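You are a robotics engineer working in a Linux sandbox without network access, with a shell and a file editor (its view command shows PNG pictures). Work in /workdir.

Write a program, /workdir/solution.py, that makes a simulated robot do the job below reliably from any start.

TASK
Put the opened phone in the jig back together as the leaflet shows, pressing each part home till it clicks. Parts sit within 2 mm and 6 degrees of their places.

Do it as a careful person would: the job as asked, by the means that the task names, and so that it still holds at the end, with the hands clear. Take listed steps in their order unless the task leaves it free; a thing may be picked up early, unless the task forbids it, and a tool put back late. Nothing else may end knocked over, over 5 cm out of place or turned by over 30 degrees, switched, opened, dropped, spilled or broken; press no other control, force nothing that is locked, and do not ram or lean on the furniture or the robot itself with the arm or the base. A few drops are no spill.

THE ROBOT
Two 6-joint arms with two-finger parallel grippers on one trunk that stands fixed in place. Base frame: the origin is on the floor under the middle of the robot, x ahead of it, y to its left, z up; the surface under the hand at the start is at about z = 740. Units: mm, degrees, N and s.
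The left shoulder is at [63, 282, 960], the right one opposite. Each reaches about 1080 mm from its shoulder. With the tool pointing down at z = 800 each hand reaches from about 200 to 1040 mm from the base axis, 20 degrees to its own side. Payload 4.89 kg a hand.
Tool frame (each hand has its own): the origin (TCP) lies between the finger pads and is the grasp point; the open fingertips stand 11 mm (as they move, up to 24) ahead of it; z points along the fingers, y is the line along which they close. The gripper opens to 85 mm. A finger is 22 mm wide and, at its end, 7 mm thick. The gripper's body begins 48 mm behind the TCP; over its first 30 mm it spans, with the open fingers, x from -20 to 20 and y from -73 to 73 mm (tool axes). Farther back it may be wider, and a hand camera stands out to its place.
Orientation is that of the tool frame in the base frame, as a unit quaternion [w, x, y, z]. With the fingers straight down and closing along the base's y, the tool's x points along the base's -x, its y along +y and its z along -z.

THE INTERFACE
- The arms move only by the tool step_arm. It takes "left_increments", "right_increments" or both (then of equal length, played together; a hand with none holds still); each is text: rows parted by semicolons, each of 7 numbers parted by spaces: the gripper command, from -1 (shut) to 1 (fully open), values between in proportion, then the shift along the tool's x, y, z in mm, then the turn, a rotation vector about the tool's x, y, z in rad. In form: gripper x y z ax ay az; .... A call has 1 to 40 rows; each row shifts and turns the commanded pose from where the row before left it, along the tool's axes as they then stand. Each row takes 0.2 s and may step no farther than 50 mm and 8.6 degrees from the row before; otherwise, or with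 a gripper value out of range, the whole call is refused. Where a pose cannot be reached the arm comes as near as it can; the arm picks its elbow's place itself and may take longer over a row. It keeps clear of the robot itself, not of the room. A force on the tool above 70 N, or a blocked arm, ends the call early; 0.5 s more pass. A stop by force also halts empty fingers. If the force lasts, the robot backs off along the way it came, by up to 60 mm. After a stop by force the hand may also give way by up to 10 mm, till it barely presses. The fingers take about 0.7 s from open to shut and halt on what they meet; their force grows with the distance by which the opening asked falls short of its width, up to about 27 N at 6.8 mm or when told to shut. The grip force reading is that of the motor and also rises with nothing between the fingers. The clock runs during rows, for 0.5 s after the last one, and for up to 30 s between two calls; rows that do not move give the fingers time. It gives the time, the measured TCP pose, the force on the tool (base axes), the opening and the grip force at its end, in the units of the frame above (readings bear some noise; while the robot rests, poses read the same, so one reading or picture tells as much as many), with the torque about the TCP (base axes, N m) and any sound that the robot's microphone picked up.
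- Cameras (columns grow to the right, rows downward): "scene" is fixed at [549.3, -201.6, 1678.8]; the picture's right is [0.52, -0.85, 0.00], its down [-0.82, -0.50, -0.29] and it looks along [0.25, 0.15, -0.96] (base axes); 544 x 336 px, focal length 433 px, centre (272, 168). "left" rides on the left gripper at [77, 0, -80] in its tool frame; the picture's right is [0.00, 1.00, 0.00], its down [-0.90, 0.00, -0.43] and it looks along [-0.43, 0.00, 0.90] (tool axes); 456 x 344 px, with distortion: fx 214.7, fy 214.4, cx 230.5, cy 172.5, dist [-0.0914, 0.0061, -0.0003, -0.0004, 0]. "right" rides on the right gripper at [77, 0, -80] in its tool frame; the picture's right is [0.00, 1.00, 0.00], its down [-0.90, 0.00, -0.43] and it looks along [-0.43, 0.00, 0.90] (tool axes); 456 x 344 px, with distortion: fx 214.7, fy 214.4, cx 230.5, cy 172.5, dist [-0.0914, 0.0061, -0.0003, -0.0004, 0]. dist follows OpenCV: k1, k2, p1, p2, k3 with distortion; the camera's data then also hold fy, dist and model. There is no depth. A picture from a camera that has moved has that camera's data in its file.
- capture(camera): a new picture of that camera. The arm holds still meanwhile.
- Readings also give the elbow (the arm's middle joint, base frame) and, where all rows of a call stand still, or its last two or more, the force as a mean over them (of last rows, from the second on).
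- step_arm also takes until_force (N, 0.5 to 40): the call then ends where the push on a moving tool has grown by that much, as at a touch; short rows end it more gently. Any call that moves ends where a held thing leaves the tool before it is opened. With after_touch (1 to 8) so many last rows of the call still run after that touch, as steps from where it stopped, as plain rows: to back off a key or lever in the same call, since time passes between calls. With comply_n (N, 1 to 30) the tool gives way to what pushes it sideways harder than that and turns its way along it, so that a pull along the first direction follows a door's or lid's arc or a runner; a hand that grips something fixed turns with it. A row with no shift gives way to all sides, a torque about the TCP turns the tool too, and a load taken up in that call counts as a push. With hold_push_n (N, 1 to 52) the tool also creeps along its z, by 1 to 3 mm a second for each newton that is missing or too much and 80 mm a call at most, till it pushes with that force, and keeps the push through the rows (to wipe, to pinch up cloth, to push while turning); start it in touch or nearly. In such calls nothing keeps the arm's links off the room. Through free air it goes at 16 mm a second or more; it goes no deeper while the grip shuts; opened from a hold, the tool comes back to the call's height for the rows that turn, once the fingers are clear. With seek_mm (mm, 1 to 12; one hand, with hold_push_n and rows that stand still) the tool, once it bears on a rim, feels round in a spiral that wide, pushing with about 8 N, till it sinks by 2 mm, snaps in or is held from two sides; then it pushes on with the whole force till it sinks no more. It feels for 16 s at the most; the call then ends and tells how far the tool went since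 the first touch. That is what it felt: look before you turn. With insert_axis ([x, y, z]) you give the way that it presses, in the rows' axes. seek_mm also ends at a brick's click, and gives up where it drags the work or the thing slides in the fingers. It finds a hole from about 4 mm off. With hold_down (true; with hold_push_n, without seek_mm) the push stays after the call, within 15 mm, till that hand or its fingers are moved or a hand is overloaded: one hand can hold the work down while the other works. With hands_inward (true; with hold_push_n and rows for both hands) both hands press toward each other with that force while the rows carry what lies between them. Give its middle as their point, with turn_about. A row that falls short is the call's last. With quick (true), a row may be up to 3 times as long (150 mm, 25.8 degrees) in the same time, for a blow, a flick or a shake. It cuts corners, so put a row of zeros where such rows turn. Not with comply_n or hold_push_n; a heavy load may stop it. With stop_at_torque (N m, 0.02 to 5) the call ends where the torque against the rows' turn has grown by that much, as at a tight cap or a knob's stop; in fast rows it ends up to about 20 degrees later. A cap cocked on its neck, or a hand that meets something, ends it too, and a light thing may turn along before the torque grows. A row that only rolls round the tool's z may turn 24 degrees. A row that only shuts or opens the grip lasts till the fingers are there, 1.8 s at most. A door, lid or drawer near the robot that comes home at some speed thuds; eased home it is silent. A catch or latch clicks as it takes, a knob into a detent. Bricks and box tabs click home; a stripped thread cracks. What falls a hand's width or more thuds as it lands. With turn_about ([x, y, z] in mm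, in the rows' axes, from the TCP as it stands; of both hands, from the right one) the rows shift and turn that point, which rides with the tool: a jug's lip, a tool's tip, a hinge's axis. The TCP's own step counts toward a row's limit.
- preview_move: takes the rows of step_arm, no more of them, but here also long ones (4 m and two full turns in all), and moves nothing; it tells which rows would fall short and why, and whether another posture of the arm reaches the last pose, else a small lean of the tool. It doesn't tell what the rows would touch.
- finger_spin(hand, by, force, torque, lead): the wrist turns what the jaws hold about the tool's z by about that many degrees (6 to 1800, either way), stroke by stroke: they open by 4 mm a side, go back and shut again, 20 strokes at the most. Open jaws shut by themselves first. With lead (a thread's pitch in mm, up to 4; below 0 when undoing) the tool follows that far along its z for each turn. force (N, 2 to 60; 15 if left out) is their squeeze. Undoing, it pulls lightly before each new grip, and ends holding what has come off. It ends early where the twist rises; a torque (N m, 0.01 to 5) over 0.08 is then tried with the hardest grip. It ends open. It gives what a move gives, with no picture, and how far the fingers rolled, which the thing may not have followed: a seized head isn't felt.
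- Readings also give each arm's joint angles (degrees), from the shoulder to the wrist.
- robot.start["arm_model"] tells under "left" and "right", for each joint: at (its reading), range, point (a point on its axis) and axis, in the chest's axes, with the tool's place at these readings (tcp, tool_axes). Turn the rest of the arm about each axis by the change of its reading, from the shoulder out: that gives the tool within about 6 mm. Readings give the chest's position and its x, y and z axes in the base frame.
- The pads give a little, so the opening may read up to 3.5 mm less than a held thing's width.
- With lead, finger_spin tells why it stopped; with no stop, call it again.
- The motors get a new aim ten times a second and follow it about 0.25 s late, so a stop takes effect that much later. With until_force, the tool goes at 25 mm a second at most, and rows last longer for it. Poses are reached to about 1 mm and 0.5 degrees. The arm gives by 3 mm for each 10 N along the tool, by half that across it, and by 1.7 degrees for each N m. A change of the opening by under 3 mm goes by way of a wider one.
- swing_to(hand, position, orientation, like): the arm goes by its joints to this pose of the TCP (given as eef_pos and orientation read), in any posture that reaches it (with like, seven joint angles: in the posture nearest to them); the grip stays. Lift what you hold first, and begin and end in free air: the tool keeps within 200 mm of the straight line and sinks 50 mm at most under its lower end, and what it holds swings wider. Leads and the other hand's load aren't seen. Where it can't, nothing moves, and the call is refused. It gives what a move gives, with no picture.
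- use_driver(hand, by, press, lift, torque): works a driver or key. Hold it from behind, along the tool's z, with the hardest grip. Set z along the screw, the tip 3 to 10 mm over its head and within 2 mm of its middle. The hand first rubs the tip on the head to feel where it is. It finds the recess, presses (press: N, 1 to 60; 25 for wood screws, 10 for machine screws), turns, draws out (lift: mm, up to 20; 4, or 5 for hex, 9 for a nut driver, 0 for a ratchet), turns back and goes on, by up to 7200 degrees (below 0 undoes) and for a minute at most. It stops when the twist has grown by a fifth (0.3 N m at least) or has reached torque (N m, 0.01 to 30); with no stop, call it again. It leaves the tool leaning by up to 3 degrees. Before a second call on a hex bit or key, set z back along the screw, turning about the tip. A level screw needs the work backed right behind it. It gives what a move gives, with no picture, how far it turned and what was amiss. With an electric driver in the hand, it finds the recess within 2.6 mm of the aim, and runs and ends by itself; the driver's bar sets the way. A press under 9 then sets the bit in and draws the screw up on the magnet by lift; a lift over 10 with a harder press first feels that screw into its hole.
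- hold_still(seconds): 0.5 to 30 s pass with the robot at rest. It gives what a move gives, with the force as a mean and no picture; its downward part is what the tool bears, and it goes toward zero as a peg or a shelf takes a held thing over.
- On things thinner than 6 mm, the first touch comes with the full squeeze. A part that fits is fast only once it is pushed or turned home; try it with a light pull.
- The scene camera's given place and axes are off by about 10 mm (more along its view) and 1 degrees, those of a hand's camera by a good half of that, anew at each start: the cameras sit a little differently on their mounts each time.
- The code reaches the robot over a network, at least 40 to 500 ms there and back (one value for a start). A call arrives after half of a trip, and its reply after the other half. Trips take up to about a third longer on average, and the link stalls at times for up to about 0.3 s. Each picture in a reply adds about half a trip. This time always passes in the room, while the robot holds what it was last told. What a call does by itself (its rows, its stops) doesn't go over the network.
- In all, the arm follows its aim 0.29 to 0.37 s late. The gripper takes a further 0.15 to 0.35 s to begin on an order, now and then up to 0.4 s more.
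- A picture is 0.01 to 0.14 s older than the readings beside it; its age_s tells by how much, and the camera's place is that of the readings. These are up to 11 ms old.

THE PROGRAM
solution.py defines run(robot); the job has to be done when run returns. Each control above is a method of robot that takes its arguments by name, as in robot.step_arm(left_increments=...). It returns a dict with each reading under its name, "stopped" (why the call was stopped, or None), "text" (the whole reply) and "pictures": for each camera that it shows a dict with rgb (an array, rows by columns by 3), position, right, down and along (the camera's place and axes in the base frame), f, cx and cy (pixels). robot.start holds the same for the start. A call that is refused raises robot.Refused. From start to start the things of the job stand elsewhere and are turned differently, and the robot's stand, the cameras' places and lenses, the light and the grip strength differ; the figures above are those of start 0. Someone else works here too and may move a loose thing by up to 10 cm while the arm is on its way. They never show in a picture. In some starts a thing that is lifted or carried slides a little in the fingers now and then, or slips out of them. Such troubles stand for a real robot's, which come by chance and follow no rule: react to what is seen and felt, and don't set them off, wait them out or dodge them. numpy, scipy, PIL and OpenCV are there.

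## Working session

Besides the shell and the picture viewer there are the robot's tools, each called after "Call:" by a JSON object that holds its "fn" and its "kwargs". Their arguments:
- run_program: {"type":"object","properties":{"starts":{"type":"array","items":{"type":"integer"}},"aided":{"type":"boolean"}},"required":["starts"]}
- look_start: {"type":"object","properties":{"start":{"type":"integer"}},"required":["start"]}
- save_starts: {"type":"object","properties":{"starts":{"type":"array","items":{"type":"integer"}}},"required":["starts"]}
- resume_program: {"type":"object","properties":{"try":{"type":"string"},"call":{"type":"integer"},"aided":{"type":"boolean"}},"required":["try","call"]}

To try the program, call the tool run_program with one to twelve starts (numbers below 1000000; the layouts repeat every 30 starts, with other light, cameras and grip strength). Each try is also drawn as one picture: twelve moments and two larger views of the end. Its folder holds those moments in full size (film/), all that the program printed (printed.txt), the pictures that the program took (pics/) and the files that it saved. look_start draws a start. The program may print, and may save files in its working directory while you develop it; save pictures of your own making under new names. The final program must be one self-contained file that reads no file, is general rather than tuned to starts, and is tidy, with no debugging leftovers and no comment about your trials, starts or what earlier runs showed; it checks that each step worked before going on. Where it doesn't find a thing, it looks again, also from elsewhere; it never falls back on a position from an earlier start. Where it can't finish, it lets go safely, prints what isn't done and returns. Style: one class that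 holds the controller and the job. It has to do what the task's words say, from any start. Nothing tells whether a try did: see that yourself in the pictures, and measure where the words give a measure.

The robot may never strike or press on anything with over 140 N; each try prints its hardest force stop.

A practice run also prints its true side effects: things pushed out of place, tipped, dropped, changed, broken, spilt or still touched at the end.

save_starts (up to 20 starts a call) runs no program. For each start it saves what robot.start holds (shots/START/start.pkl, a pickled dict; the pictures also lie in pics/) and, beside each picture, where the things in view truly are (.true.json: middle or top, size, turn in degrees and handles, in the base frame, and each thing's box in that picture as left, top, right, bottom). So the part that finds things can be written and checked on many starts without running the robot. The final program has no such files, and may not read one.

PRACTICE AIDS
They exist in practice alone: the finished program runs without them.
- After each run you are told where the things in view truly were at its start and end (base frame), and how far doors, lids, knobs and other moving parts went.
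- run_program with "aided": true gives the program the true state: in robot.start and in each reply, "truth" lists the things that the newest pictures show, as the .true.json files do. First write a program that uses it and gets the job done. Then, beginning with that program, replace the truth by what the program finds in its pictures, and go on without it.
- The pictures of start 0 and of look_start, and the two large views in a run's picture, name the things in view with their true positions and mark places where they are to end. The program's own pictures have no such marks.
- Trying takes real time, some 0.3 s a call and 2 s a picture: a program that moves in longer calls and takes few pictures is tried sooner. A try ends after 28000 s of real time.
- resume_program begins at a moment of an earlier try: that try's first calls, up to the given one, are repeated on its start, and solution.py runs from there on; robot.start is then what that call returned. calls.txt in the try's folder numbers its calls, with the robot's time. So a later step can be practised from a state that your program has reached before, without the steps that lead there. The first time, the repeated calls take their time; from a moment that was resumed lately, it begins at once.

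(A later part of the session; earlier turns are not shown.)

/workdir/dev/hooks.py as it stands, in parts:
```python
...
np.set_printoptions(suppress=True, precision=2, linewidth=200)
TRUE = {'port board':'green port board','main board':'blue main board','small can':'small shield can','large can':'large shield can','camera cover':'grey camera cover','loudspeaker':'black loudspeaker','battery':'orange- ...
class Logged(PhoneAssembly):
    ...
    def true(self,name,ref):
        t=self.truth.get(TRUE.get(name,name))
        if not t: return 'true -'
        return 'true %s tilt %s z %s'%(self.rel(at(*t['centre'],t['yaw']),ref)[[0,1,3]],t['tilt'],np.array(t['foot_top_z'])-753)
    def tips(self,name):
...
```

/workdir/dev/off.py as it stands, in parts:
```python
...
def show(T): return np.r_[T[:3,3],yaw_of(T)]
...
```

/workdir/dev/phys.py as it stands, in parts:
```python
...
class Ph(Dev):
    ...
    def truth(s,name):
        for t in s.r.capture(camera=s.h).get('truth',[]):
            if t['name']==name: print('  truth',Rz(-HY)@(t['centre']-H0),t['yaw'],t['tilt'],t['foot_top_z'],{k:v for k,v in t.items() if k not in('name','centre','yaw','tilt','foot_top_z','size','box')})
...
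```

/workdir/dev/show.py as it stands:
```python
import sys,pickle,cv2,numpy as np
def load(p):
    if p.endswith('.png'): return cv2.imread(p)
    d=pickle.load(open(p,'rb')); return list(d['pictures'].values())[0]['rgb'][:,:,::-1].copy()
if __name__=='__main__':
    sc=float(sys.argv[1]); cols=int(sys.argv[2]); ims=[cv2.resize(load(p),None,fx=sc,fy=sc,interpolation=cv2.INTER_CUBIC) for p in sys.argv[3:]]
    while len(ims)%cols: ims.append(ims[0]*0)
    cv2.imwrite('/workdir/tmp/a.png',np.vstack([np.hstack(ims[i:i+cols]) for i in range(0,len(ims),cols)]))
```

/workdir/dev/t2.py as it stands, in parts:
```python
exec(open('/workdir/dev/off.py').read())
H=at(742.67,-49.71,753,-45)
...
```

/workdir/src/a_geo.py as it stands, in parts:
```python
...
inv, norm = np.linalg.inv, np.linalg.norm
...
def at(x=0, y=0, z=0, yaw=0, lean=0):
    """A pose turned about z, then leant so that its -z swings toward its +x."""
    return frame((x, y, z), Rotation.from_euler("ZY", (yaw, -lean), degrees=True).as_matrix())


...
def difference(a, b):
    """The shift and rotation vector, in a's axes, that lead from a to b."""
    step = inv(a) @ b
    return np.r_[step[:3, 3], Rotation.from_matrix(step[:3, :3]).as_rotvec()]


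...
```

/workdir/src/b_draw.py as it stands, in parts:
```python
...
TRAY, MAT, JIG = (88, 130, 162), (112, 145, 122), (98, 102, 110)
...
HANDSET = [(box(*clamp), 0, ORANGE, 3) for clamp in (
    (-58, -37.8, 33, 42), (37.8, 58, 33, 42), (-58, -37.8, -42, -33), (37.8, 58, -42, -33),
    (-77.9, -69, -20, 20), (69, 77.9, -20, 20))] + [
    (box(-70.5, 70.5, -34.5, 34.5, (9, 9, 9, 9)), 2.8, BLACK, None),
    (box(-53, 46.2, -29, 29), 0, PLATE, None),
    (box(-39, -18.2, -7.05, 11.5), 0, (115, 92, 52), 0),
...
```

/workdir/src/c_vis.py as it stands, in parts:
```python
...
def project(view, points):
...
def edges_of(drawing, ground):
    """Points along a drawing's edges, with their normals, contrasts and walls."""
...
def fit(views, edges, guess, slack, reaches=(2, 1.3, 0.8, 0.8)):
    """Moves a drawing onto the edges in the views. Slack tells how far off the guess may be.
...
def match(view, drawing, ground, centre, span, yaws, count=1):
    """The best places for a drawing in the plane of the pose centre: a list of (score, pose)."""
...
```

```bash
cd /workdir; for s in 0 5 8; do echo "#### $s"; grep -v '^$' runs/014_start$s/printed.txt | cut -c1-260; done
```

```text
#### 0
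calibrated right [ 4.22 -0.79 -2.94] [-0.19  0.08  0.43] sd 3.85 7 [0.61 0.49 0.19] handset [ 0.05 -0.1  -0.01  0.31] t 61.5
survey small c 0.66 0.64 0.59 | earpiec 0.64 0.60 0.59 | port bo 0.71 0.71 0.42 | coin mo 0.63 0.61 0.55 | main bo 0.59 0.28 0.27 | small c 0.57 0.55 0.51 | large c 0.62 0.53 0.48 | large c 0.68 0.56 0.53 | sim car 0.76 0.63 0.40 | camera  0.59 0.57 0.29 | lou
== small camera t 198.4 v 13
  measured m0.68 q0.93 [-136.81  141.24    3.49   -2.54] true [0.07 0.36 0.23] tilt 0 z [0. 4.]
  gripped right 8 yaw 133 lean 0 [0.03 0.23 0.29] op 7.9 4.4 true [-0.04  0.48  0.39] tilt 0 z [0. 4.]
  over [1.63 0.82 7.17 0.28] low 7.7 op 7.9/4.7 true [-0.35 -0.58  0.41] tilt 1 z [ 7. 12.]
  releasing [ 0.06  0.14  2.6  -0.24] low 3.1 op 7.9/4.1
  released [ 0.3   0.    2.66 -0.24] low 3.2 op 9.7/0.0
  inspected m0.34 q0.91 [-0.42  1.22  1.33] true [-0.83  0.94 -0.31] tilt 0 z [1. 5.]
   HEARD ['snap'] t 288.7
  pressed [5.67 0.06] low 4.1 op 0.1/16.7
  inspected m0.37 q0.88 [-0.35  1.01  0.96] true [-0.83  0.94 -0.31] tilt 0 z [0. 4.]
  done small camera True
== earpiece t 295.5 v 19
  measured m0.67 q0.93 [-135.04   87.07    2.99   -1.76] true [ 0.14  0.07 -0.55] tilt 0 z [0. 3.]
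  gripped right 14 yaw 134 lean 0 [ 0.28 -0.34 -0.31] op 14.0 4.8 true [ 0.1  -0.28  0.41] tilt 0 z [0. 3.]
  over [ 0.61  0.32 10.09  0.17] low 9.8 op 14.0/4.8 true [-0.43  0.15 -0.48] tilt 0 z [10. 13.]
  releasing [-0.42  0.4   4.18  0.17] low 3.9 op 14.0/4.9
  released [-0.31  0.35  4.37  0.17] low 4.1 op 15.5/0.1
  inspected m0.63 q1.00 [-0.24  0.43  2.13] true [-0.52  1.17  1.69] tilt 0 z [1. 4.]
   HEARD ['snap'] t 366.5
  pressed [ 5.97 -1.41] low 3.3 op 0.0/17.1
  inspected m0.61 q1.00 [-0.58  0.28  1.78] true [-1.23  0.47  1.69] tilt 0 z [0. 3.]
  done earpiece True
== port board t 373.4 v 25
  measured m0.73 q0.88 [217.43  51.46   1.05   1.64] true [-0.39 -0.18  0.05] tilt 0 z [0. 3.]
  gripped right 14 yaw 47 lean 0 [0.24 0.09 0.33] op 12.4 0.1 true [-0.28 -0.07  0.44] tilt 30 z [ 0. 10.]
  measured m0.73 q0.89 [217.54  51.42   1.12   1.71] true [-0.5  -0.13 -0.02] tilt 0 z [0. 3.]
  gripped right 14 yaw 47 lean 0 [ 0.36  0.41 -0.35] op 14.0 5.0 true [-0.2   0.01 -0.03] tilt 4 z [0. 4.]
  over [-1.63 -0.64  9.92  0.12] low 7.7 op 14.0/5.6 true [ 0.14  0.18 -0.43] tilt 4 z [ 9. 14.]
  releasing [ 0.52 -0.17  6.23  0.08] low 4.0 op 14.0/4.6
  released [ 0.32 -0.2   6.42  0.08] low 4.2 op 15.6/0.0
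  inspected m0.64 q1.00 [0.86 0.18 0.33] true [ 0.62  0.24 -0.31] tilt 0 z [1. 5.]
   HEARD ['snap'] t 469.5
  pressed [-1.5  -0.18] low 3.4 op 0.0/22.0
  inspected m0.64 q0.86 [ 0.96 -0.04  0.54] true [0.62 0.24 0.69] tilt 0 z [0. 4.]
  done port board True
== coin motor t 474.4 v 34
  measured m0.72 q0.98 [155.39 132.26   2.81   0.  ] true [-0.12 -0.04  1.69] tilt 0 z [0. 3.]
  gripped right 10 yaw 22 lean 10 [ 0.05 -0.13 -0.17] op 9.9 4.7 true [-0.27 -0.01 28.38] tilt 5 z [0. 4.]
  over [-1.02 -0.59 11.41  0.05] low 9.8 op 9.9/5.5 true [ 0.38 -0.08 27.64] tilt 5 z [12. 16.]
  releasing [0.02 0.34 5.71 0.07] low 4.1 op 9.9/4.5
  released [0.16 1.04 5.61 0.07] low 4.0 op 10.6/0.4
  inspected m0.65 q1.00 [-0.3  -0.18 -0.  ] true [-0.63 -0.67 35.69] tilt 0 z [1. 4.]
   HEARD ['snap'] t 541.7
  pressed [ 0.69 -3.3 ] low 3.0 op 0.1/17.6
  inspected m0.62 q0.97 [ 0.37 -0.19  0.  ] true [ 0.08  0.03 35.69] tilt 0 z [0. 3.]
  done coin motor True
== main board t 546.7 v 40
  measured m0.56 q0.87 [-205.16   -6.7     1.02   88.16] true [ 0.16  0.26 -0.47] tilt 0 z [0. 3.]
  gripped right 56 yaw 43 lean 0 [-0.17  0.03  0.56] op 56.1 9.7 true [ 0.2   0.26 -0.43] tilt 1 z [0. 3.]
  over [-1.29  0.35 10.53  0.02] low 9.3 op 56.1/9.5 true [ 0.01 -0.19 -0.33] tilt 1 z [11. 14.]
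  releasing [-0.37  0.27  5.53  0.02] low 4.3 op 56.1/10.0
  released [-0.86  0.65  5.32  0.02] low 4.1 op 57.1/1.0
  inspected m0.53 q0.80 [ 0.23 -0.12  0.71] true [-0.58 -0.55 -0.31] tilt 0 z [1. 4.]
   HEARD ['snap'] t 604.5
  pressed [-24.33   0.86] low 2.7 op 0.3/17.2
  inspected m0.51 q0.81 [0.3  0.02 0.55] true [ 0.14  0.16 -0.31] tilt 0 z [0. 3.]
  done main board True
== small can t 609.4 v 46
  measured m0.61 q1.00 [-135.89   18.95    0.79   -1.76] true [-0.08 -0.4  -0.55] tilt 0 z [-2.  1.]
  gripped right 13 yaw 44 lean 0 [-0.46 -0.42  0.28] op 10.5 0.3 true [4.98 1.13 2.1 ] tilt 74 z [-8.  5.]
  measured m0.20 q0.18 [-137.86   21.34    0.8     2.6 ] true [ 7.47 -1.75 -1.91] tilt 74 z [-8.  5.]
  measured m0.20 q0.18 [-138.26   21.31    0.8     2.35] true [ 7.89 -1.7  -1.66] tilt 74 z [-8.  5.]
survey small c 0.43 0.41 0.41 | large c 0.61 0.47 0.47 | large c 0.65 0.54 0.54 | sim car 0.74 0.61 0.41 | camera  0.60 0.57 0.30 | loudspe 0.77 0.74 0.69 | battery 0.74 0.37 0.34 | back co 0.44 0.37 0.32
  measured m0.32 q0.26 [-32.01 120.92   0.8   85.26] true [-108.76   89.63  -84.58] tilt 74 z [-8.  5.]
  measured m0.36 q0.37 [-45.77 -34.94   0.8   -0.94] true [-85.43  53.49   1.62] tilt 74 z [-8.  5.]
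Not done: the small can was not found
end
#### 5
calibrated right [-5.58  1.35  6.31] [-0.38 -0.02  1.04] sd 4.73 7 [-0.94 -0.43  0.13] handset [-0.21  0.03  0.13 -0.27] t 56.6
survey small c 0.65 0.59 0.54 | earpiec 0.64 0.45 0.43 | port bo 0.72 0.45 0.40 | coin mo 0.71 0.62 0.57 | main bo 0.46 0.27 0.27 | small c 0.48 0.42 0.39 | large c 0.56 0.48 0.46 | large c 0.63 0.54 0.53 | sim car 0.76 0.67 0.43 | camera  0.59 0.29 0.28 | lou
== small camera t 189.3 v 13
  measured m0.66 q0.74 [-207.31   33.03    3.49   17.35] true [-0.11 -0.05 -1.07] tilt 0 z [0. 4.]
  gripped right 8 yaw -28 lean 0 [ 0.32 -0.45 -0.35] op 8.1 4.1 true [ 0.01  0.31 -0.23] tilt 0 z [0. 4.]
  over [ 0.09  0.12  8.05 -0.12] low 8.0 op 8.1/3.4 true [-0.85  0.06 -0.61] tilt 1 z [ 8. 13.]
  releasing [-0.09  0.09  2.5   0.35] low 2.4 op 8.1/4.1
  released [ 0.05 -0.19  2.7   0.35] low 2.6 op 9.7/0.0
  inspected m0.45 q0.86 [-0.58  0.24 -0.95] true [-0.75  0.18  2.27] tilt 0 z [1. 5.]
   HEARD ['snap'] t 267.2
  pressed [ 5.48 -0.49] low 4.0 op 0.2/13.5
  inspected m0.42 q0.86 [-0.51  0.09  0.83] true [-0.75  0.18  2.27] tilt 0 z [0. 4.]
  done small camera True
== earpiece t 273.0 v 19
  measured m0.68 q0.98 [-188.22  -17.51    2.98   16.14] true [-0.63 -0.2   0.13] tilt 0 z [0. 3.]
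  gripped right 14 yaw -29 lean 0 [-0.12 -0.29  0.05] op 14.1 4.6 true [-0.68  0.32 -0.04] tilt 1 z [0. 4.]
  over [-0.93 -0.57  9.11  0.24] low 9.1 op 14.1/5.2 true [-0.04  0.27  0.03] tilt 1 z [ 9. 13.]
  releasing [ 0.28 -0.04  3.87 -0.37] low 3.9 op 14.1/5.3
  released [ 0.21 -0.11  3.87 -0.37] low 3.9 op 15.1/0.1
  inspected m0.75 q1.00 [-0.88 -0.29 -0.45] true [-0.97 -0.3  -0.73] tilt 0 z [1. 4.]
   HEARD ['snap'] t 319.6
  pressed [ 5.68 -1.11] low 2.9 op 0.1/13.3
  inspected m0.76 q1.00 [-0.77  0.08 -0.51] true [-0.97 -0.3  -0.73] tilt 0 z [0. 3.]
  done earpiece True
== port board t 325.4 v 25
  measured m0.72 q0.87 [225.99  -1.37   1.1   -4.33] true [0.22 0.33 0.6 ] tilt 0 z [0. 3.]
  gripped right 14 yaw 41 lean 0 [ 0.39 -0.14  0.34] op 13.8 4.8 true [0.11 0.31 0.29] tilt 4 z [0. 4.]
  over [-0.43  0.04 10.2   0.04] low 8.6 op 13.8/4.7 true [-0.72 -0.06  0.23] tilt 4 z [10. 15.]
  touched [ 0.09 -0.25  6.4   0.04] low 4.8 op 13.8/4.5
  releasing [-0.14  0.39  6.7   0.04] low 5.1 op 13.8/4.5
  released [-0.21  0.6   8.    0.04] low 6.4 op 15.4/0.1
  inspected m0.65 q0.82 [-0.11  0.48  0.53] true [-0.45  0.68  0.27] tilt 0 z [1. 5.]
   HEARD ['snap'] t 380.4
  pressed [-1.23  0.18] low 3.2 op 0.0/17.9
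  inspected m0.64 q0.88 [ 0.27  0.55 -0.23] true [ 0.26 -0.02  0.27] tilt 0 z [0. 4.]
  done port board True
== coin motor t 384.2 v 31
  measured m0.77 q0.94 [171.84  84.67   2.77  -6.  ] true [0.21 0.31 2.27] tilt 0 z [0. 3.]
  gripped right 10 yaw 20 lean 2 [0.06 0.43 0.34] op 10.1 3.1 true [ 0.33  0.31 20.09] tilt 2 z [0. 4.]
  over [-0.82  0.46  9.47 -0.27] low 9.4 op 10.1/2.8 true [-0.48  0.01 19.54] tilt 3 z [10. 14.]
  releasing [ 0.11 -0.17  3.97  0.3 ] low 3.9 op 10.1/3.1
  released [-0.76 -0.12  3.87  0.3 ] low 3.8 op 10.4/0.0
  inspected m0.71 q1.00 [-0.43  0.08  0.  ] true [ 0.12  0.48 18.27] tilt 0 z [1. 4.]
   HEARD ['snap'] t 427.7
  pressed [-0.01 -2.78] low 2.8 op 0.0/13.1
  inspected m0.67 q1.00 [-0.24  0.16  0.  ] true [ 0.12  0.48 18.27] tilt 0 z [0. 3.]
  done coin motor True
== main board t 431.5 v 37
  measured m0.48 q0.76 [-224.67 -128.84    1.14  106.26] true [-0.31 -0.29  0.01] tilt 0 z [0. 3.]
  gripped right 56 yaw 61 lean 0 [-0.43  0.51  0.19] op 56.0 6.3 true [ 0.53 -0.23  0.17] tilt 0 z [0. 3.]
   STOPPED stopped in row 3 (right hand): the held thing left the tool; the commanded pose is now the measured one
Not done: the arm was stopped on its way
end
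#### 8
calibrated right [3.36 0.83 3.13] [-0.53 -0.01 -0.5 ] sd 5.09 7 [-0.75 -0.85  0.15] handset [-0.31  0.14  0.05  0.05] t 55.2
survey small c 0.70 0.62 0.60 | earpiec 0.65 0.54 0.48 | port bo 0.73 0.70 0.43 | coin mo 0.64 0.60 0.55 | main bo 0.55 0.28 0.27 | small c 0.54 0.40 0.39 | large c 0.56 0.49 0.47 | large c 0.64 0.58 0.55 | sim car 0.79 0.70 0.40 | camera  0.58 0.56 0.29 | lou
== small camera t 187.1 v 13
  measured m0.67 q0.87 [-152.54   53.73    3.49  -26.56] true [0.53 0.29 1.51] tilt 0 z [0. 4.]
  gripped right 8 yaw 109 lean 0 [0.27 0.06 0.53] op 8.2 25.0 true [ 0.63  0.23 -0.81] tilt 0 z [0. 5.]
  over [-1.36 -0.02  7.3  -0.08] low 8.1 op 8.2/25.2 true [ 0.1  -0.27  0.03] tilt 1 z [ 8. 12.]
  touched [-1.05 -0.16  3.41 -0.08] low 4.2 op 8.2/24.8
  releasing [-0.4   0.02  4.   -0.08] low 4.8 op 8.2/24.3
  released [ 0.72 -0.09  3.81 -0.08] low 4.6 op 10.1/0.1
  inspected m0.36 q0.78 [-0.13  0.2  -1.73] true [-0.56  0.41 -0.05] tilt 0 z [1. 5.]
   HEARD ['snap'] t 277.3
  pressed [6.87 0.9 ] low 4.1 op 0.0/21.2
  inspected m0.38 q0.92 [-0.71  0.28  0.32] true [-0.56  0.41 -0.05] tilt 0 z [0. 4.]
  done small camera True
== earpiece t 283.0 v 19
  measured m0.68 q0.97 [-171.83    3.15    3.04  -25.06] true [ 0.16 -0.24  0.01] tilt 0 z [0. 3.]
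  gripped right 14 yaw 110 lean 0 [ 0.1   0.45 -0.22] op 14.1 5.8 true [0.06 0.35 0.05] tilt 2 z [0. 4.]
  over [-0.32  0.29  9.62 -0.08] low 9.4 op 14.1/5.5 true [0.15 0.36 0.03] tilt 2 z [10. 14.]
  releasing [ 0.06 -0.27  3.97 -0.08] low 3.7 op 14.1/5.6
  released [-0.01 -0.34  3.97 -0.08] low 3.7 op 15.8/0.1
  inspected m0.58 q1.00 [-0.13 -0.48  0.04] true [-0.17 -0.77 -0.05] tilt 0 z [1. 4.]
   HEARD ['snap'] t 331.9
  pressed [ 5.13 -0.85] low 2.9 op 0.0/21.1
  inspected m0.55 q1.00 [-0.29 -0.4   0.01] true [-0.17 -0.77 -0.05] tilt 0 z [0. 3.]
  done earpiece True
== port board t 337.6 v 25
  measured m0.73 q0.91 [223.58  24.12   1.11 -10.25] true [ 0.69 -0.27  0.2 ] tilt 0 z [0. 3.]
  gripped right 14 yaw 35 lean 0 [-0.18 -0.39 -0.29] op 14.1 5.7 true [ 0.26 -0.13 -0.02] tilt 3 z [0. 4.]
  over [-1.19 -1.61 11.11  0.23] low 8.9 op 14.1/6.3 true [-0.62  0.45 -0.28] tilt 3 z [11. 15.]
  touched [-0.74  0.29  6.71 -0.28] low 4.5 op 14.1/5.5
  releasing [ 0.18  0.5   7.81 -0.28] low 5.6 op 14.1/5.4
  released [ 0.07  0.38  7.61 -0.23] low 5.4 op 15.1/0.0
  inspected m0.62 q0.92 [ 1.34 -0.27  1.87] true [ 1.72 -0.45  1.95] tilt 0 z [1. 5.]
   HEARD ['snap'] t 383.1
  pressed [-1.25 -0.17] low 3.3 op 0.0/22.3
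  inspected m0.64 q0.90 [ 0.99 -0.16  1.09] true [1.01 0.26 1.95] tilt 0 z [0. 4.]
  done port board True
== coin motor t 386.8 v 31
  measured m0.73 q0.98 [179.45 115.3    2.8    0.  ] true [  0.29  -0.32 -10.05] tilt 0 z [0. 3.]
  gripped right 10 yaw 20 lean 8 [-0.13 -0.15  0.25] op 10.3 4.5 true [ 0.22 -0.27 13.68] tilt 0 z [0. 3.]
  over [-0.78  1.27 10.6   0.15] low 9.6 op 10.3/3.8 true [-0.29  0.19 13.8 ] tilt 1 z [11. 14.]
  releasing [0.29 0.28 4.79 0.1 ] low 3.8 op 10.3/4.3
  released [0.08 0.21 4.89 0.1 ] low 3.9 op 10.6/0.0
  inspected m0.65 q0.90 [-0.1  -0.29 -0.  ] true [-0.37 -0.66  9.95] tilt 0 z [1. 4.]
   HEARD ['snap'] t 429.8
  pressed [ 0.9  -2.64] low 3.1 op 0.0/21.2
  inspected m0.60 q0.90 [-0.18 -0.12  0.  ] true [-0.37 -0.66  9.95] tilt 0 z [0. 3.]
  done coin motor True
== main board t 433.5 v 37
  measured m0.55 q0.80 [-273.12  -56.07    1.07   65.07] true [ 0.03 -0.95 -0.12] tilt 0 z [0. 3.]
  gripped right 56 yaw 20 lean 0 [ 0.29 -0.35  0.05] op 56.1 9.0 true [ 0.1  -0.57 -0.17] tilt 0 z [0. 3.]
  over [ 0.43 -0.03 11.26 -0.08] low 9.3 op 56.1/8.7 true [ 0.06 -0.08  0.03] tilt 1 z [11. 15.]
  releasing [ 0.34  0.01  5.82 -0.08] low 4.1 op 56.1/8.2
  released [ 0.44 -0.19  5.56 -0.08] low 4.2 op 57.8/0.0
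  inspected m0.52 q0.80 [ 0.41 -0.11  0.18] true [ 0.49 -0.11 -0.05] tilt 0 z [1. 4.]
   HEARD ['snap'] t 480.1
  pressed [-24.68   0.48] low 2.4 op 0.0/20.7
  inspected m0.50 q0.84 [0.22 0.25 0.31] true [ 0.49 -0.11 -0.05] tilt 0 z [0. 3.]
  done main board True
== small can t 483.9 v 43
  measured m0.61 q1.00 [-199.07  -59.29    0.79  -25.  ] true [ 0.35  0.11 -0.05] tilt 0 z [-2.  1.]
  gripped right 13 yaw 20 lean 0 [ 0.38  0.4  -0.28] op 12.5 9.0 true [-0.21  0.59  0.08] tilt 2 z [-2.  1.]
  over [-1.67  0.89  7.69  0.29] low 8.0 op 12.5/9.0 true [-0.4  -0.48  0.35] tilt 2 z [ 9. 11.]
  touched [-0.57 -0.42  2.19 -0.18] low 2.6 op 12.5/9.0
  releasing [-0.5   0.07  2.59 -0.18] low 3.0 op 12.5/8.5
  released [-0.5   0.07  2.69 -0.18] low 3.1 op 14.4/0.0
  inspected m0.64 q1.00 [-0.31  0.3  -0.25] true [-0.65  0.41 -0.36] tilt 0 z [2. 5.]
   HEARD ['snap'] t 534.2
  pressed [1.26 0.47] low 3.5 op 0.1/21.2
  inspected m0.64 q1.00 [-0.08  0.51  0.03] true [-0.65  0.41 -0.36] tilt 0 z [1. 4.]
  done small can True
== large can t 538.0 v 49
  measured m0.63 q1.00 [-223.52 -116.26    0.74  -25.06] true [ 0.16 -0.3   0.01] tilt 0 z [-2.  1.]
  gripped right 22 yaw 20 lean 0 [-0.41 -0.52  1.72] op 19.9 0.0 true [ 4.9  -0.24 -1.92] tilt 9 z [-3.  3.]
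  measured m0.56 q0.89 [-218.78 -118.76    0.83  -29.2 ] true [0.17 0.14 2.15] tilt 8 z [-3.  2.]
  gripped right 22 yaw 16 lean 0 [-0.01  2.32  1.94] op 19.9 0.1 true [4.06 0.79 2.24] tilt 11 z [-4.  3.]
  over [ 0.48  0.55  5.22 -0.33] low 7.7 op 19.8/0.1 true [-192.89 -137.57  -29.03] tilt 9 z [-3.  3.]
  releasing [-0.42  0.48  1.12  0.18] low 3.6 op 19.8/0.1
  released [-0.35  0.41  1.12  0.18] low 3.8 op 22.9/0.1
  inspected m0.26 q0.45 [-1.87 -1.81 -0.68] true [-193.2  -135.87  -29.36] tilt 9 z [-3.  3.]
  pressed [-0.08  0.46] low 1.9 op 0.2/20.8
  inspected m0.28 q0.42 [ 1.96 -1.83 -0.25] true [-193.2  -135.87  -29.36] tilt 9 z [-3.  3.]
  done large can False
== large camera t 627.8 v 58
  measured m0.67 q0.93 [-200.87   85.59    3.77  -25.04] true [ 0.14  0.09 -0.01] tilt 0 z [0. 4.]
  gripped right 11 yaw 110 lean 0 [-0.84 -0.26  0.33] op 11.3 6.2 true [ 1.14 -0.53  0.73] tilt 0 z [0. 4.]
  over [-1.73  0.46  6.97 -0.02] low 9.4 op 11.3/5.2 true [1.1  0.12 0.67] tilt 0 z [ 8. 13.]
  releasing [-0.2  -0.3   1.07 -0.02] low 3.5 op 11.3/5.3
  released [ 0.69  0.88  1.27 -0.02] low 3.7 op 11.9/0.1
  inspected m0.63 q0.88 [-0.12  0.32 -0.08] true [ 0.07 -0.12 -0.36] tilt 0 z [2. 7.]
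   HEARD ['snap'] t 679.7
  pressed [0.07 0.73] low 5.3 op 0.0/20.6
  inspected m0.62 q0.86 [-0.01  0.03 -0.11] true [ 0.07 -0.12 -0.36] tilt 0 z [1. 6.]
  done large camera True
== sim card t 685.2 v 64
  measured m0.82 q1.00 [240.   104.08   0.99 -10.02] true [-0.2   0.22 -0.03] tilt 0 z [0. 1.]
  gripped right 22 yaw 35 lean 14 [-0.31 -0.52  0.46] op 22.0 5.2 true [-0.04 -0.4   0.11] tilt 2 z [0. 2.]
  over [ 0.52  0.   11.2  -0.21] low 9.9 op 22.0/5.0 true [ 0.28  0.28 -0.14] tilt 2 z [13. 14.]
  releasing [-0.31 -0.08  5.7   0.31] low 4.4 op 22.0/4.5
  released [-0.38 -0.15  5.6   0.31] low 4.4 op 23.2/0.0
  inspected m0.76 q0.58 [-1.05 -0.03  0.82] true [-0.61  0.29  0.64] tilt 0 z [3. 4.]
   HEARD ['snap'] t 736.5
  pressed [1.16 0.64] low 2.4 op 0.2/21.0
  inspected m0.75 q0.62 [-1.08 -0.41  0.9 ] true [-0.61  0.29  0.64] tilt 0 z [2. 3.]
  done sim card True
== camera cover t 742.2 v 70
  measured m0.61 q0.75 [-234.52   28.23    1.01  -24.63] true [ 0.42  0.34 -0.42] tilt 0 z [-3.  1.]
  gripped right 30 yaw 20 lean 0 [-0.49  0.21  0.48] op 29.7 8.5 true [-0.54 -0.41 -0.15] tilt 1 z [-3.  1.]
  over [0.28 1.45 7.11 0.34] low 9.9 op 29.7/9.3 true [-0.16 -0.11 -0.39] tilt 1 z [ 8. 13.]
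  releasing [ 0.35 -0.32  1.41 -0.13] low 4.2 op 29.7/9.0
  released [ 0.21 -0.32  1.51 -0.13] low 4.5 op 31.0/0.1
  inspected m0.40 q0.96 [ 0.15 -0.06 -0.05] true [ 0.12 -0.07 -0.05] tilt 0 z [3. 7.]
   HEARD ['snap'] t 787.1
  pressed [-0.23  0.42] low 5.9 op 0.0/22.1
  inspected m0.39 q0.99 [-0.06 -0.09  0.03] true [ 0.12 -0.07 -0.05] tilt 0 z [2. 6.]
  done camera cover True
== loudspeaker t 792.6 v 76
  measured m0.79 q1.00 [164.54  34.47   1.77  -9.98] true [-0.4  -0.16 -0.07] tilt 0 z [-2.  2.]
  gripped right 18 yaw 35 lean 0 [0.29 0.34 0.43] op 17.6 9.2 true [-0.18 -0.07 -0.28] tilt 5 z [-2.  3.]
  over [-0.18 -0.06  7.57 -0.02] low 10.4 op 17.6/9.2 true [ 0.19 -0.11 -0.03] tilt 4 z [ 9. 14.]
  releasing [-0.11  0.44  1.37 -0.02] low 4.2 op 17.6/8.7
  released [-0.25  0.45  1.37  0.13] low 4.2 op 19.3/0.1
  inspected m0.33 q0.97 [ 0.11 -0.07  0.08] true [ 0.01 -0.17 -0.05] tilt 0 z [3. 7.]
   HEARD ['snap'] t 838.7
  pressed [0.02 1.53] low 5.3 op 0.1/21.1
  inspected m0.30 q0.99 [ 0.15 -0.13  0.12] true [ 0.01 -0.17 -0.05] tilt 0 z [2. 6.]
  done loudspeaker True
== battery t 842.3 v 82
  measured m0.74 q0.99 [179.18 -52.17   5.23 169.87] true [0.21 0.47 0.08] tilt 0 z [0. 5.]
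  gripped right 44 yaw 125 lean 0 [-0.37 -0.71  0.21] op 44.1 11.6 true [ 0.49 -0.19  0.28] tilt 0 z [0. 5.]
  over [ 0.66 -0.91  5.73  0.18] low 7.9 op 44.1/11.9 true [ 0.08  0.01 -0.23] tilt 1 z [ 5. 11.]
  releasing [ 0.5  -0.19  1.93 -0.33] low 4.1 op 44.1/11.5
  released [ 0.59 -0.28  1.73 -0.33] low 4.1 op 45.8/0.0
  inspected m0.66 q0.95 [ 0.81 -0.21 -0.07] true [ 1.45 -0.21 -0.05] tilt 0 z [1. 6.]
   HEARD ['snap'] t 893.4
  pressed [ 0.1  -0.99] low 5.2 op 0.0/25.5
  inspected m0.63 q1.00 [ 0.67 -0.39  0.01] true [ 0.74 -0.92 -0.05] tilt 0 z [0. 5.]
  done battery True
== back cover t 896.9 v 88
  measured m0.45 q0.72 [-12.69 110.12   6.93   7.71] true [ 0.01 -0.63  0.24] tilt 0 z [3. 8.]
  gripped right 68 yaw -37 lean 0 [0.18 0.13 0.48] op 68.0 12.3 true [ 0.1   0.67 -0.17] tilt 0 z [3. 8.]
  over [-0.82 -0.37  7.23  0.03] low 10.7 op 68.0/11.8 true [ 0.16  0.26 -0.08] tilt 1 z [ 9. 15.]
  releasing [ 0.17 -0.09  1.83  0.03] low 5.3 op 68.0/12.1
  released [ 0.04 -0.11  1.83  0.03] low 5.9 op 70.1/0.0
  inspected m0.67 q0.77 [ 0.16 -0.41  0.17] true [ 0.04 -0.82 -0.05] tilt 0 z [4. 9.]
   HEARD ['snap'] t 940.2
  pressed [1.1  0.52] low 7.6 op 0.0/25.5
  inspected m0.66 q0.85 [-0.57  0.19  0.18] true [-0.67 -0.12 -0.05] tilt 0 z [3. 8.]
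  done back cover True
end
```

```bash
cd /workdir && ls runs/014_start0 | head -80; cat dev/off.py; cat dev/crop.py; sed -n 1,12p runs/014_start0/calls.txt | cut -c1-300
```

```text
calls.txt
film
film.png
pics
printed.txt
solution.py
v001_find_handset_start.pkl
v002_calibrate_start.pkl
v003_calibrate_start.pkl
v004_calibrate_start.pkl
v005_calibrate_start.pkl
v006_calibrate_start.pkl
v007_calibrate_start.pkl
v008_calibrate_start.pkl
v009_survey_start.pkl
v010_survey_start.pkl
v011_survey_start.pkl
v012_survey_start.pkl
v013_survey_start.pkl
v014_measure_small_camera.pkl
v015_measure_small_camera.pkl
v016_pick_small_camera.pkl
v017_put_small_camera.pkl
v018_inspect_small_camera.pkl
v019_inspect_small_camera.pkl
v020_measure_earpiece.pkl
v021_measure_earpiece.pkl
v022_pick_earpiece.pkl
v023_put_earpiece.pkl
v024_inspect_earpiece.pkl
v025_inspect_earpiece.pkl
v026_measure_port_board.pkl
v027_measure_port_board.pkl
v028_pick_port_board.pkl
v029_measure_port_board.pkl
v030_measure_port_board.pkl
v031_pick_port_board.pkl
v032_put_port_board.pkl
v033_inspect_port_board.pkl
v034_inspect_port_board.pkl
v035_measure_coin_motor.pkl
v036_measure_coin_motor.pkl
v037_pick_coin_motor.pkl
v038_put_coin_motor.pkl
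v039_inspect_coin_motor.pkl
v040_inspect_coin_motor.pkl
v041_measure_main_board.pkl
v042_measure_main_board.pkl
v043_pick_main_board.pkl
v044_put_main_board.pkl
v045_inspect_main_board.pkl
v046_inspect_main_board.pkl
v047_measure_small_can.pkl
v048_measure_small_can.pkl
v049_pick_small_can.pkl
v050_measure_small_can.pkl
v051_measure_small_can.pkl
v052_measure_small_can.pkl
v053_measure_small_can.pkl
v054_survey_small_can.pkl
v055_survey_small_can.pkl
v056_survey_small_can.pkl
v057_survey_small_can.pkl
v058_survey_small_can.pkl
v059_measure_small_can.pkl
v060_measure_small_can.pkl
v061_measure_small_can.pkl
v062_measure_small_can.pkl
import sys,pickle,glob,time
exec(''.join(open(f).read() for f in sorted(glob.glob('/workdir/src/[abc]_*.py'))))
np.set_printoptions(suppress=True,precision=2,linewidth=190)
MOUNT=frame((-77,0,80),np.array([[0,1,0],[0.9023,0,0.4311],[0.4311,0,-0.9023]]).T)
MOUNT[:3,:3]=Rotation.from_matrix(MOUNT[:3,:3]).as_matrix()
def oldview(f,cal=None,opening=85):
    d=pickle.load(open(f,'rb')); p=list(d['pictures'].values())[0]
    raw=frame(p['position']+[0.688,0.554,0.049],Rotation.from_matrix(np.c_[p['right'],p['down'],p['along']]).as_matrix())
    return Record(image=p['rgb'].astype(np.float32),raw=raw,camera=raw if cal is None else raw@nudge(cal),hand=raw@inv(MOUNT),opening=opening,lens=[p['f'],p['fy'],p['cx'],p['cy'],*p['dist'][:4]],truth=d.get('truth'))
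CAL0=pickle.load(open('/workdir/tmp/cal0.pkl','rb'))[0]
def show(T): return np.r_[T[:3,3],yaw_of(T)]
def audit(views,drawing,ground,pose):
    E=edges_of(drawing,ground); tr=[trace(v,E,pose,1.0) for v in views]
    for k in range(len(drawing)):
        A=[];b=[]
        for t in tr:
            m=t.found&(E.patch==k); n=E.normals[m]
            A.append(np.c_[np.maximum(n[:,0],0),np.maximum(-n[:,0],0),np.maximum(n[:,1],0),np.maximum(-n[:,1],0),t.rates[m,2]]); b.append(t.offset[m])
        A=np.vstack(A); b=np.concatenate(b)
        if len(b)<10: continue
        s=least_squares(lambda d:np.r_[A@d-b,0.3*d],np.zeros(5),loss='soft_l1',f_scale=0.15)
        print('  patch',k,'+x -x +y -y dz',s.x,'n',len(b),'of',sum((t.usable&(E.patch==k)).sum() for t in tr),'sd %.2f'%(1.48*np.median(abs(A@s.x-b))))
import sys; sys.path.insert(0,'/workdir/dev')
from show import *
x0,x1,y0,y1,sc,cols=[int(a) for a in sys.argv[1].split(',')]
ims=[]
for p in sys.argv[2:]:
    im=cv2.resize(load(p)[y0:y1,x0:x1],None,fx=sc,fy=sc,interpolation=cv2.INTER_CUBIC)
    im=(255*(im/255.)**0.7).astype(np.uint8); cv2.putText(im,p.split('/')[-1][:-4],(2,12),0,0.45,(0,255,255),1); ims.append(im)
while len(ims)%cols: ims.append(ims[0]*0)
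cv2.imwrite('/workdir/tmp/a.png',np.vstack([np.hstack(ims[i:i+cols]) for i in range(0,len(ims),cols)]))
1 1.1 s step_arm
2 4.0 s step_arm
3 6.8 s step_arm
4 7.2 s capture
5 33.0 s step_arm
6 33.5 s capture
7 38.0 s step_arm
8 38.5 s capture
9 42.1 s step_arm
10 42.6 s capture
11 47.2 s step_arm
12 47.7 s capture
```

```bash
cd /workdir && cat > dev/v.py <<'E'
"""v.py run_dir x0,x1,y0,y1,scale,cols  n n n ...   (crop of logged views);  crop 'p:NAME,half,scale,cols' centres on the true part"""
import sys,glob,pickle
exec(open('/workdir/dev/off.py').read())
TRUE = {'port board':'green port board','main board':'blue main board','small can':'small shield can','large can':'large shield can','camera cover':'grey camera cover','loudspeaker':'black loudspeaker','battery':'orange-tipped battery','back cover':'teal back cover'}
def load(run,n):
    f=glob.glob('/workdir/runs/%s/v%03d_*.pkl'%(run,n))[0]
    v=Record(**pickle.load(open(f,'rb'))); v.image=v.image.astype(np.float32); v.file=f; return v
def truepose(v,name):
    t=v.truth.get(TRUE.get(name,name))
    return t and at(t['centre'][0],t['centre'][1],t['foot_top_z'][1],t['yaw'])
if __name__=='__main__':
    run=sys.argv[1]; spec=sys.argv[2]; ims=[]
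    for n in sys.argv[3:]:
        if ':' in n: run,n=n.split(':')
        v=load(run,int(n))
        if spec.startswith('p:'):
            name,h,sc,cols=spec[2:].split(','); h,sc,cols=int(h),int(sc),int(cols)
            u,w=project(v,truepose(v,name)[:3,3]); im=cv2.getRectSubPix(v.image,(2*h,2*h),(round(u)+.5,round(w)+.5))
        else:
            x0,x1,y0,y1,sc,cols=[int(a) for a in spec.split(',')]; im=v.image[y0:y1,x0:x1]
        im=cv2.resize(im,None,fx=sc,fy=sc,interpolation=cv2.INTER_CUBIC)[...,::-1]
        im=np.ascontiguousarray((255*(np.clip(im,0,255)/255.)**0.75).astype(np.uint8)); cv2.putText(im,run[-7:]+' '+v.file.split('/')[-1][:-4],(2,12),0,0.42,(0,255,255),1); ims.append(im)
    while len(ims)%cols: ims.append(ims[0]*0)
    cv2.imwrite('/workdir/tmp/a.png',np.vstack([np.hstack(ims[i:i+cols]) for i in range(0,len(ims),cols)]))
E
python3 dev/v.py 014_start0 "p:small can,45,4,3" 47 48 49 50 014_start8:44 46 && python3 -c "
import pickle,glob
d=pickle.load(open(glob.glob('runs/014_start0/v047*')[0],'rb'))
for k,t in d['truth'].items(): print(t)
"; sed -n 215,245p runs/014_start0/calls.txt
```

```text
{'name': 'earpiece', 'centre': [699.0, -7.0, 755.0], 'size': [6.0, 14.0, 3.0], 'yaw': -42.0, 'tilt': 0, 'foot_top_z': [753.0, 756.0]}
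{'name': 'small camera', 'centre': [712.0, 5.0, 755.0], 'size': [8.0, 8.0, 4.0], 'yaw': -45.0, 'tilt': 0, 'foot_top_z': [753.0, 757.0]}
{'name': 'green port board', 'centre': [778.0, -96.0, 755.0], 'size': [14.0, 38.0, 4.0], 'yaw': -44.0, 'tilt': 0, 'foot_top_z': [753.0, 757.0]}
{'name': 'blue main board', 'centre': [739.0, -46.0, 754.0], 'size': [95.0, 56.0, 3.0], 'yaw': -45.0, 'tilt': 0, 'foot_top_z': [753.0, 756.0]}
{'name': 'large shield can', 'centre': [615.0, 16.0, 753.0], 'size': [22.0, 18.0, 2.0], 'yaw': -47.0, 'tilt': 0, 'foot_top_z': [751.0, 754.0]}
{'name': 'small shield can', 'centre': [659.0, 59.0, 753.0], 'size': [13.0, 11.0, 2.0], 'yaw': -47.0, 'tilt': 0, 'foot_top_z': [751.0, 754.0]}
{'name': 'large camera', 'centre': [711.0, 195.0, 755.0], 'size': [11.0, 11.0, 4.0], 'yaw': -47.0, 'tilt': 0, 'foot_top_z': [753.0, 757.0]}
{'name': 'sim card', 'centre': [991.0, -108.0, 753.0], 'size': [22.0, 15.0, 1.0], 'yaw': -43.0, 'tilt': 0, 'foot_top_z': [753.0, 754.0]}
{'name': 'grey camera cover', 'centre': [659.0, 154.0, 752.0], 'size': [30.0, 61.0, 4.0], 'yaw': -47.0, 'tilt': 0, 'foot_top_z': [750.0, 754.0]}
{'name': 'black loudspeaker', 'centre': [890.0, -125.0, 753.0], 'size': [18.0, 61.0, 4.0], 'yaw': -43.0, 'tilt': 0, 'foot_top_z': [751.0, 755.0]}
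{'name': 'orange-tipped battery', 'centre': [855.0, -206.0, 756.0], 'size': [52.0, 44.0, 5.0], 'yaw': 137.0, 'tilt': 0, 'foot_top_z': [753.0, 758.0]}
{'name': 'teal back cover', 'centre': [840.0, 30.0, 758.0], 'size': [140.0, 68.0, 5.0], 'yaw': -36.0, 'tilt': 0, 'foot_top_z': [756.0, 761.0]}
{'name': 'blue parts rest', 'centre': [840.0, 30.0, 749.0], 'size': [150.0, 76.0, 19.0], 'yaw': -36.0, 'tilt': 0, 'foot_top_z': [740.0, 759.0]}
{'name': 'open handset', 'centre': [743.0, -50.0, 754.0], 'size': [140.0, 68.0, 8.0], 'yaw': -45.0, 'tilt': 0, 'foot_top_z': [750.0, 758.0]}
{'name': 'phone leaflet', 'centre': [959.0, 162.0, 873.0], 'size': [420.0, 193.0, 265.0], 'yaw': -40.0, 'tilt': 0, 'foot_top_z': [740.0, 1005.0]}
215 583.1 s step_arm
216 586.0 s step_arm
217 588.1 s step_arm
218 589.8 s step_arm
219 591.3 s step_arm
220 595.2 s step_arm
221 595.7 s capture
222 598.0 s step_arm
223 600.0 s step_arm
224 601.5 s step_arm
225 604.5 s step_arm
226 605.9 s step_arm
227 607.5 s step_arm
228 609.4 s step_arm
229 609.9 s capture
230 613.1 s step_arm
231 613.6 s capture
232 616.9 s step_arm
233 617.4 s capture
234 620.2 s step_arm
235 622.2 s step_arm
236 623.8 s step_arm
237 625.7 s step_arm
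238 627.2 s step_arm
239 628.7 s step_arm
240 630.2 s step_arm
241 633.5 s step_arm
242 636.1 s step_arm
243 638.2 s step_arm
244 638.6 s capture
245 640.6 s step_arm
```

View /workdir/tmp/a.png

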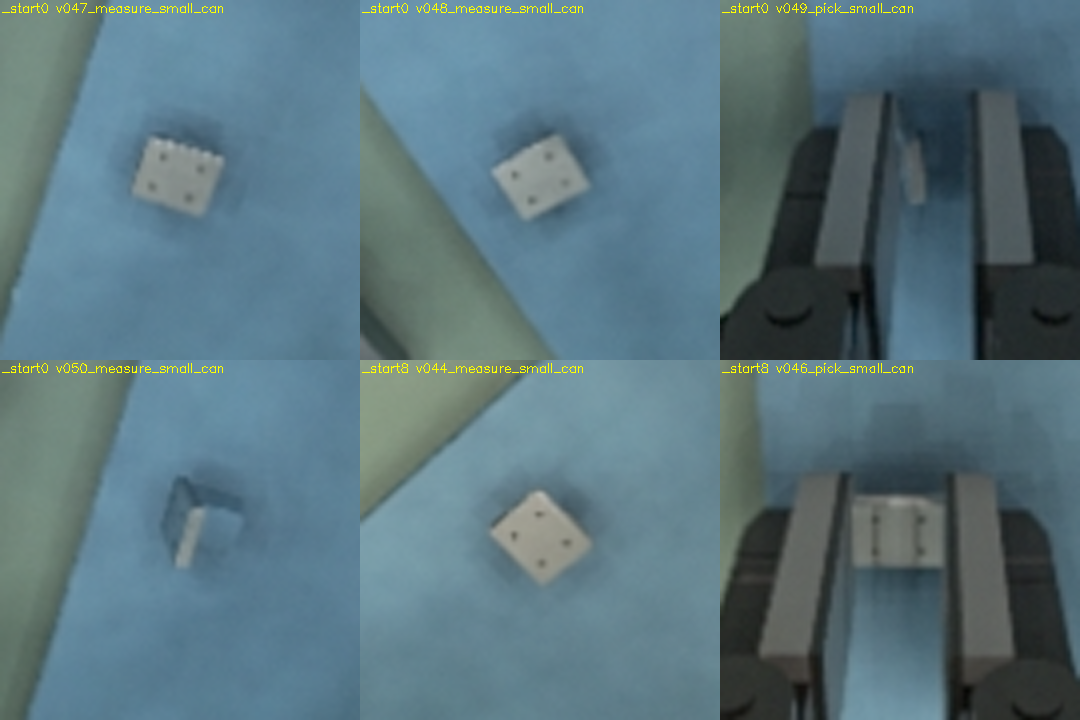

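```bash
cd /workdir && python3 dev/v.py 014_start8 "p:large can,60,3,3" 50 51 52 53 54 55 && cp tmp/a.png tmp/b.png && python3 dev/v.py 014_start5 "0,456,0,344,1,2" 38 39 40 014_start0:43
```

```text
(no output)
```

View /workdir/tmp/b.png

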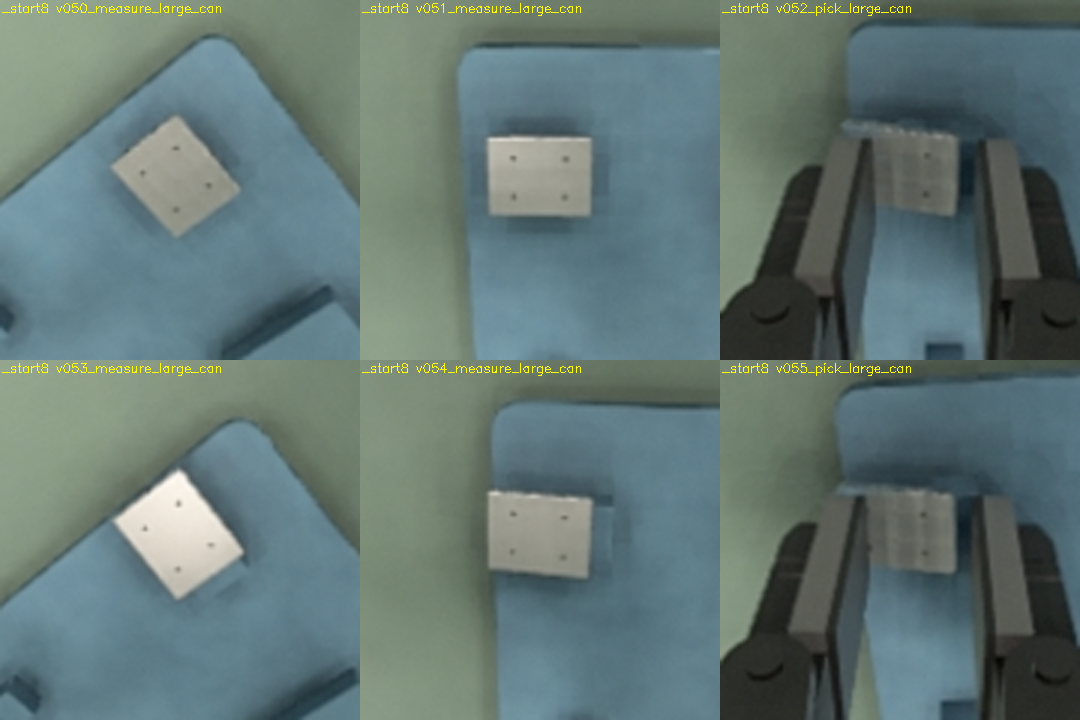

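View /workdir/tmp/a.png

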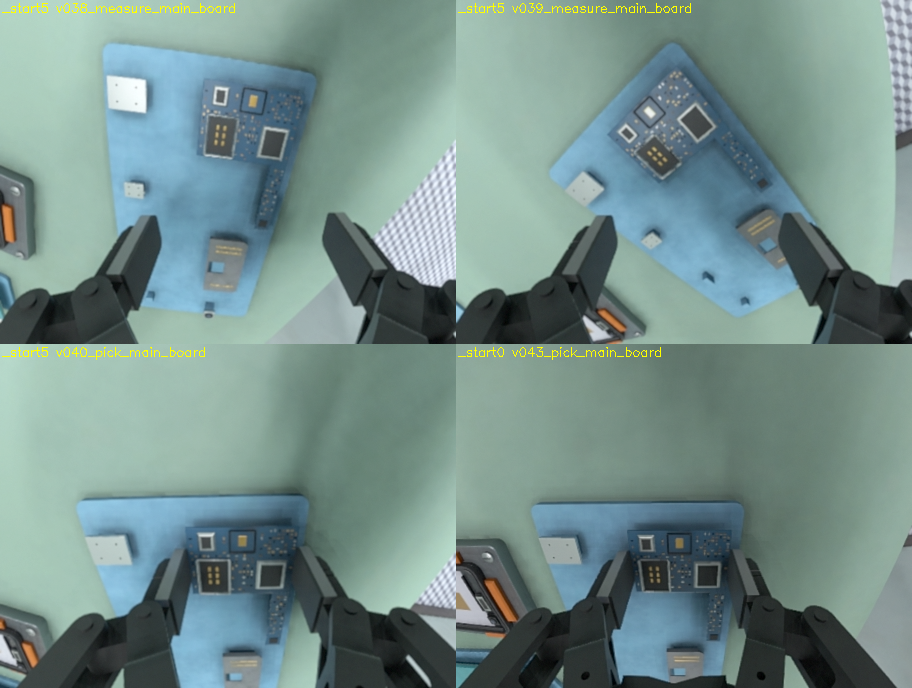

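```bash
cd /workdir && cat > dev/t3.py <<'E'
exec(open('/workdir/dev/v.py').read().split("if __name__")[0])
for run in ['014_start0','014_start5','014_start8']:
    vs=[load(run,n) for n in range(2,9)]
    H=vs[0].handset; edges=edges_of(HANDSET,JIG); print(run,show(H))
    for v in vs:
        hits=match(v,HANDSET,JIG,H,30,range(-6,7,2))
        pose,share=fit([v],edges,hits[0][1],(5,5,10,2,2,3),(3,2,2,1.3,.8,.8))
        d=difference(at(742.67,-49.71,753,-45),pose)
        print('  %.2f %.2f'%(hits[0][0],share),show(inv(at(742.67,-49.71,753,-45))@hits[0][1]),d[:3],np.degrees(d[3:]),v.opening)
E
python3 dev/t3.py; python3 dev/v.py 014_start0 "0,456,0,344,1,3" 1 2 3 4 5 6 7 8
```

```text
014_start0 [742.4 -54.4 753.  -44. ]
  0.72 0.99 [ 4.67 -0.28  0.    1.  ] [ 5.08 -0.15 -2.56] [-0.47  0.2   0.69] 84.9
  0.69 0.99 [ 1.55 -5.13  0.    1.  ] [ 0.52 -5.57 -2.61] [-0.27  0.05  0.72] 84.9
  0.67 0.91 [ 1.55 -5.13  0.    1.  ] [ 2.47 -5.55 -2.07] [-0.33 -0.16  0.56] 84.9
  0.75 0.94 [ 4.67 -0.28  0.    1.  ] [ 4.63  1.77 -2.16] [-0.5  -0.5   0.45] 84.9
  0.68 0.88 [-1.81  4.41  0.    1.  ] [-2.54  3.82 -2.01] [ 0.23 -0.23  0.5 ] 84.9
  0.68 0.96 [-1.81  4.41  0.    1.  ] [-0.57  3.9  -2.78] [-0.44 -0.04  0.75] 84.9
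  0.71 0.95 [ 4.67 -0.28  0.    1.  ] [ 4.29  0.54 -2.57] [-0.13 -0.45  0.76] 84.9
014_start5 [740.8 -44.8 753.  -44. ]
  0.62 1.00 [-4.71 -2.65  0.    1.  ] [-4.48 -2.48  6.34] [0.13 0.12 0.71] 85.1
  0.56 0.99 [-3.25  5.38  0.    1.  ] [-2.67  5.95  6.49] [0.24 0.24 0.79] 85.1
  0.68 0.93 [-4.85  5.35  0.    1.  ] [-6.34  5.75  2.06] [-0.57  0.2   0.51] 85.1
  0.68 0.95 [-4.68 -4.25  0.    1.  ] [-4.65 -5.47  2.54] [-0.2  -0.72  0.54] 85.1
  0.64 0.87 [ 4.92 -4.08  0.    1.  ] [ 6.88 -3.87  2.1 ] [ 0.91 -0.26  0.27] 85.1
  0.58 0.83 [ 4.92 -4.08  0.    1.  ] [ 2.85 -3.68  6.76] [ 0.21 -0.29  0.77] 85.1
  0.67 0.98 [-4.71 -2.65  0.    1.  ] [-4.7  -4.08  4.93] [-0.78 -0.35  0.65] 85.1
014_start8 [737.6 -51.2 753.  -44. ]
  0.72 1.00 [ 2.21 -1.36  0.   -1.  ] [ 2.64 -1.51  3.21] [-0.14  0.39 -0.47] 85.3
  0.68 0.97 [-4.19 -1.47  0.   -1.  ] [-2.64 -2.04  3.75] [ 0.5   0.25 -0.51] 85.3
  0.70 0.90 [-4.19 -1.47  0.   -1.  ] [-4.28 -1.66  0.13] [ 0.7   0.54 -0.13] 85.3
  0.73 0.91 [ 2.24 -2.96  0.   -1.  ] [ 2.77 -2.94  0.16] [-0.22  0.44 -0.23] 85.3
  0.64 0.90 [ 3.7   5.07  0.   -1.  ] [3.61 4.11 0.2 ] [ 0.32 -0.35 -0.45] 85.3
  0.70 0.94 [ 3.7   5.07  0.   -1.  ] [2.   4.54 3.49] [-0.38 -0.44 -0.45] 85.3
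  0.75 0.95 [ 2.21 -1.36  0.   -1.  ] [ 2.71 -2.14  2.08] [-0.47  0.25 -0.36] 85.3
```

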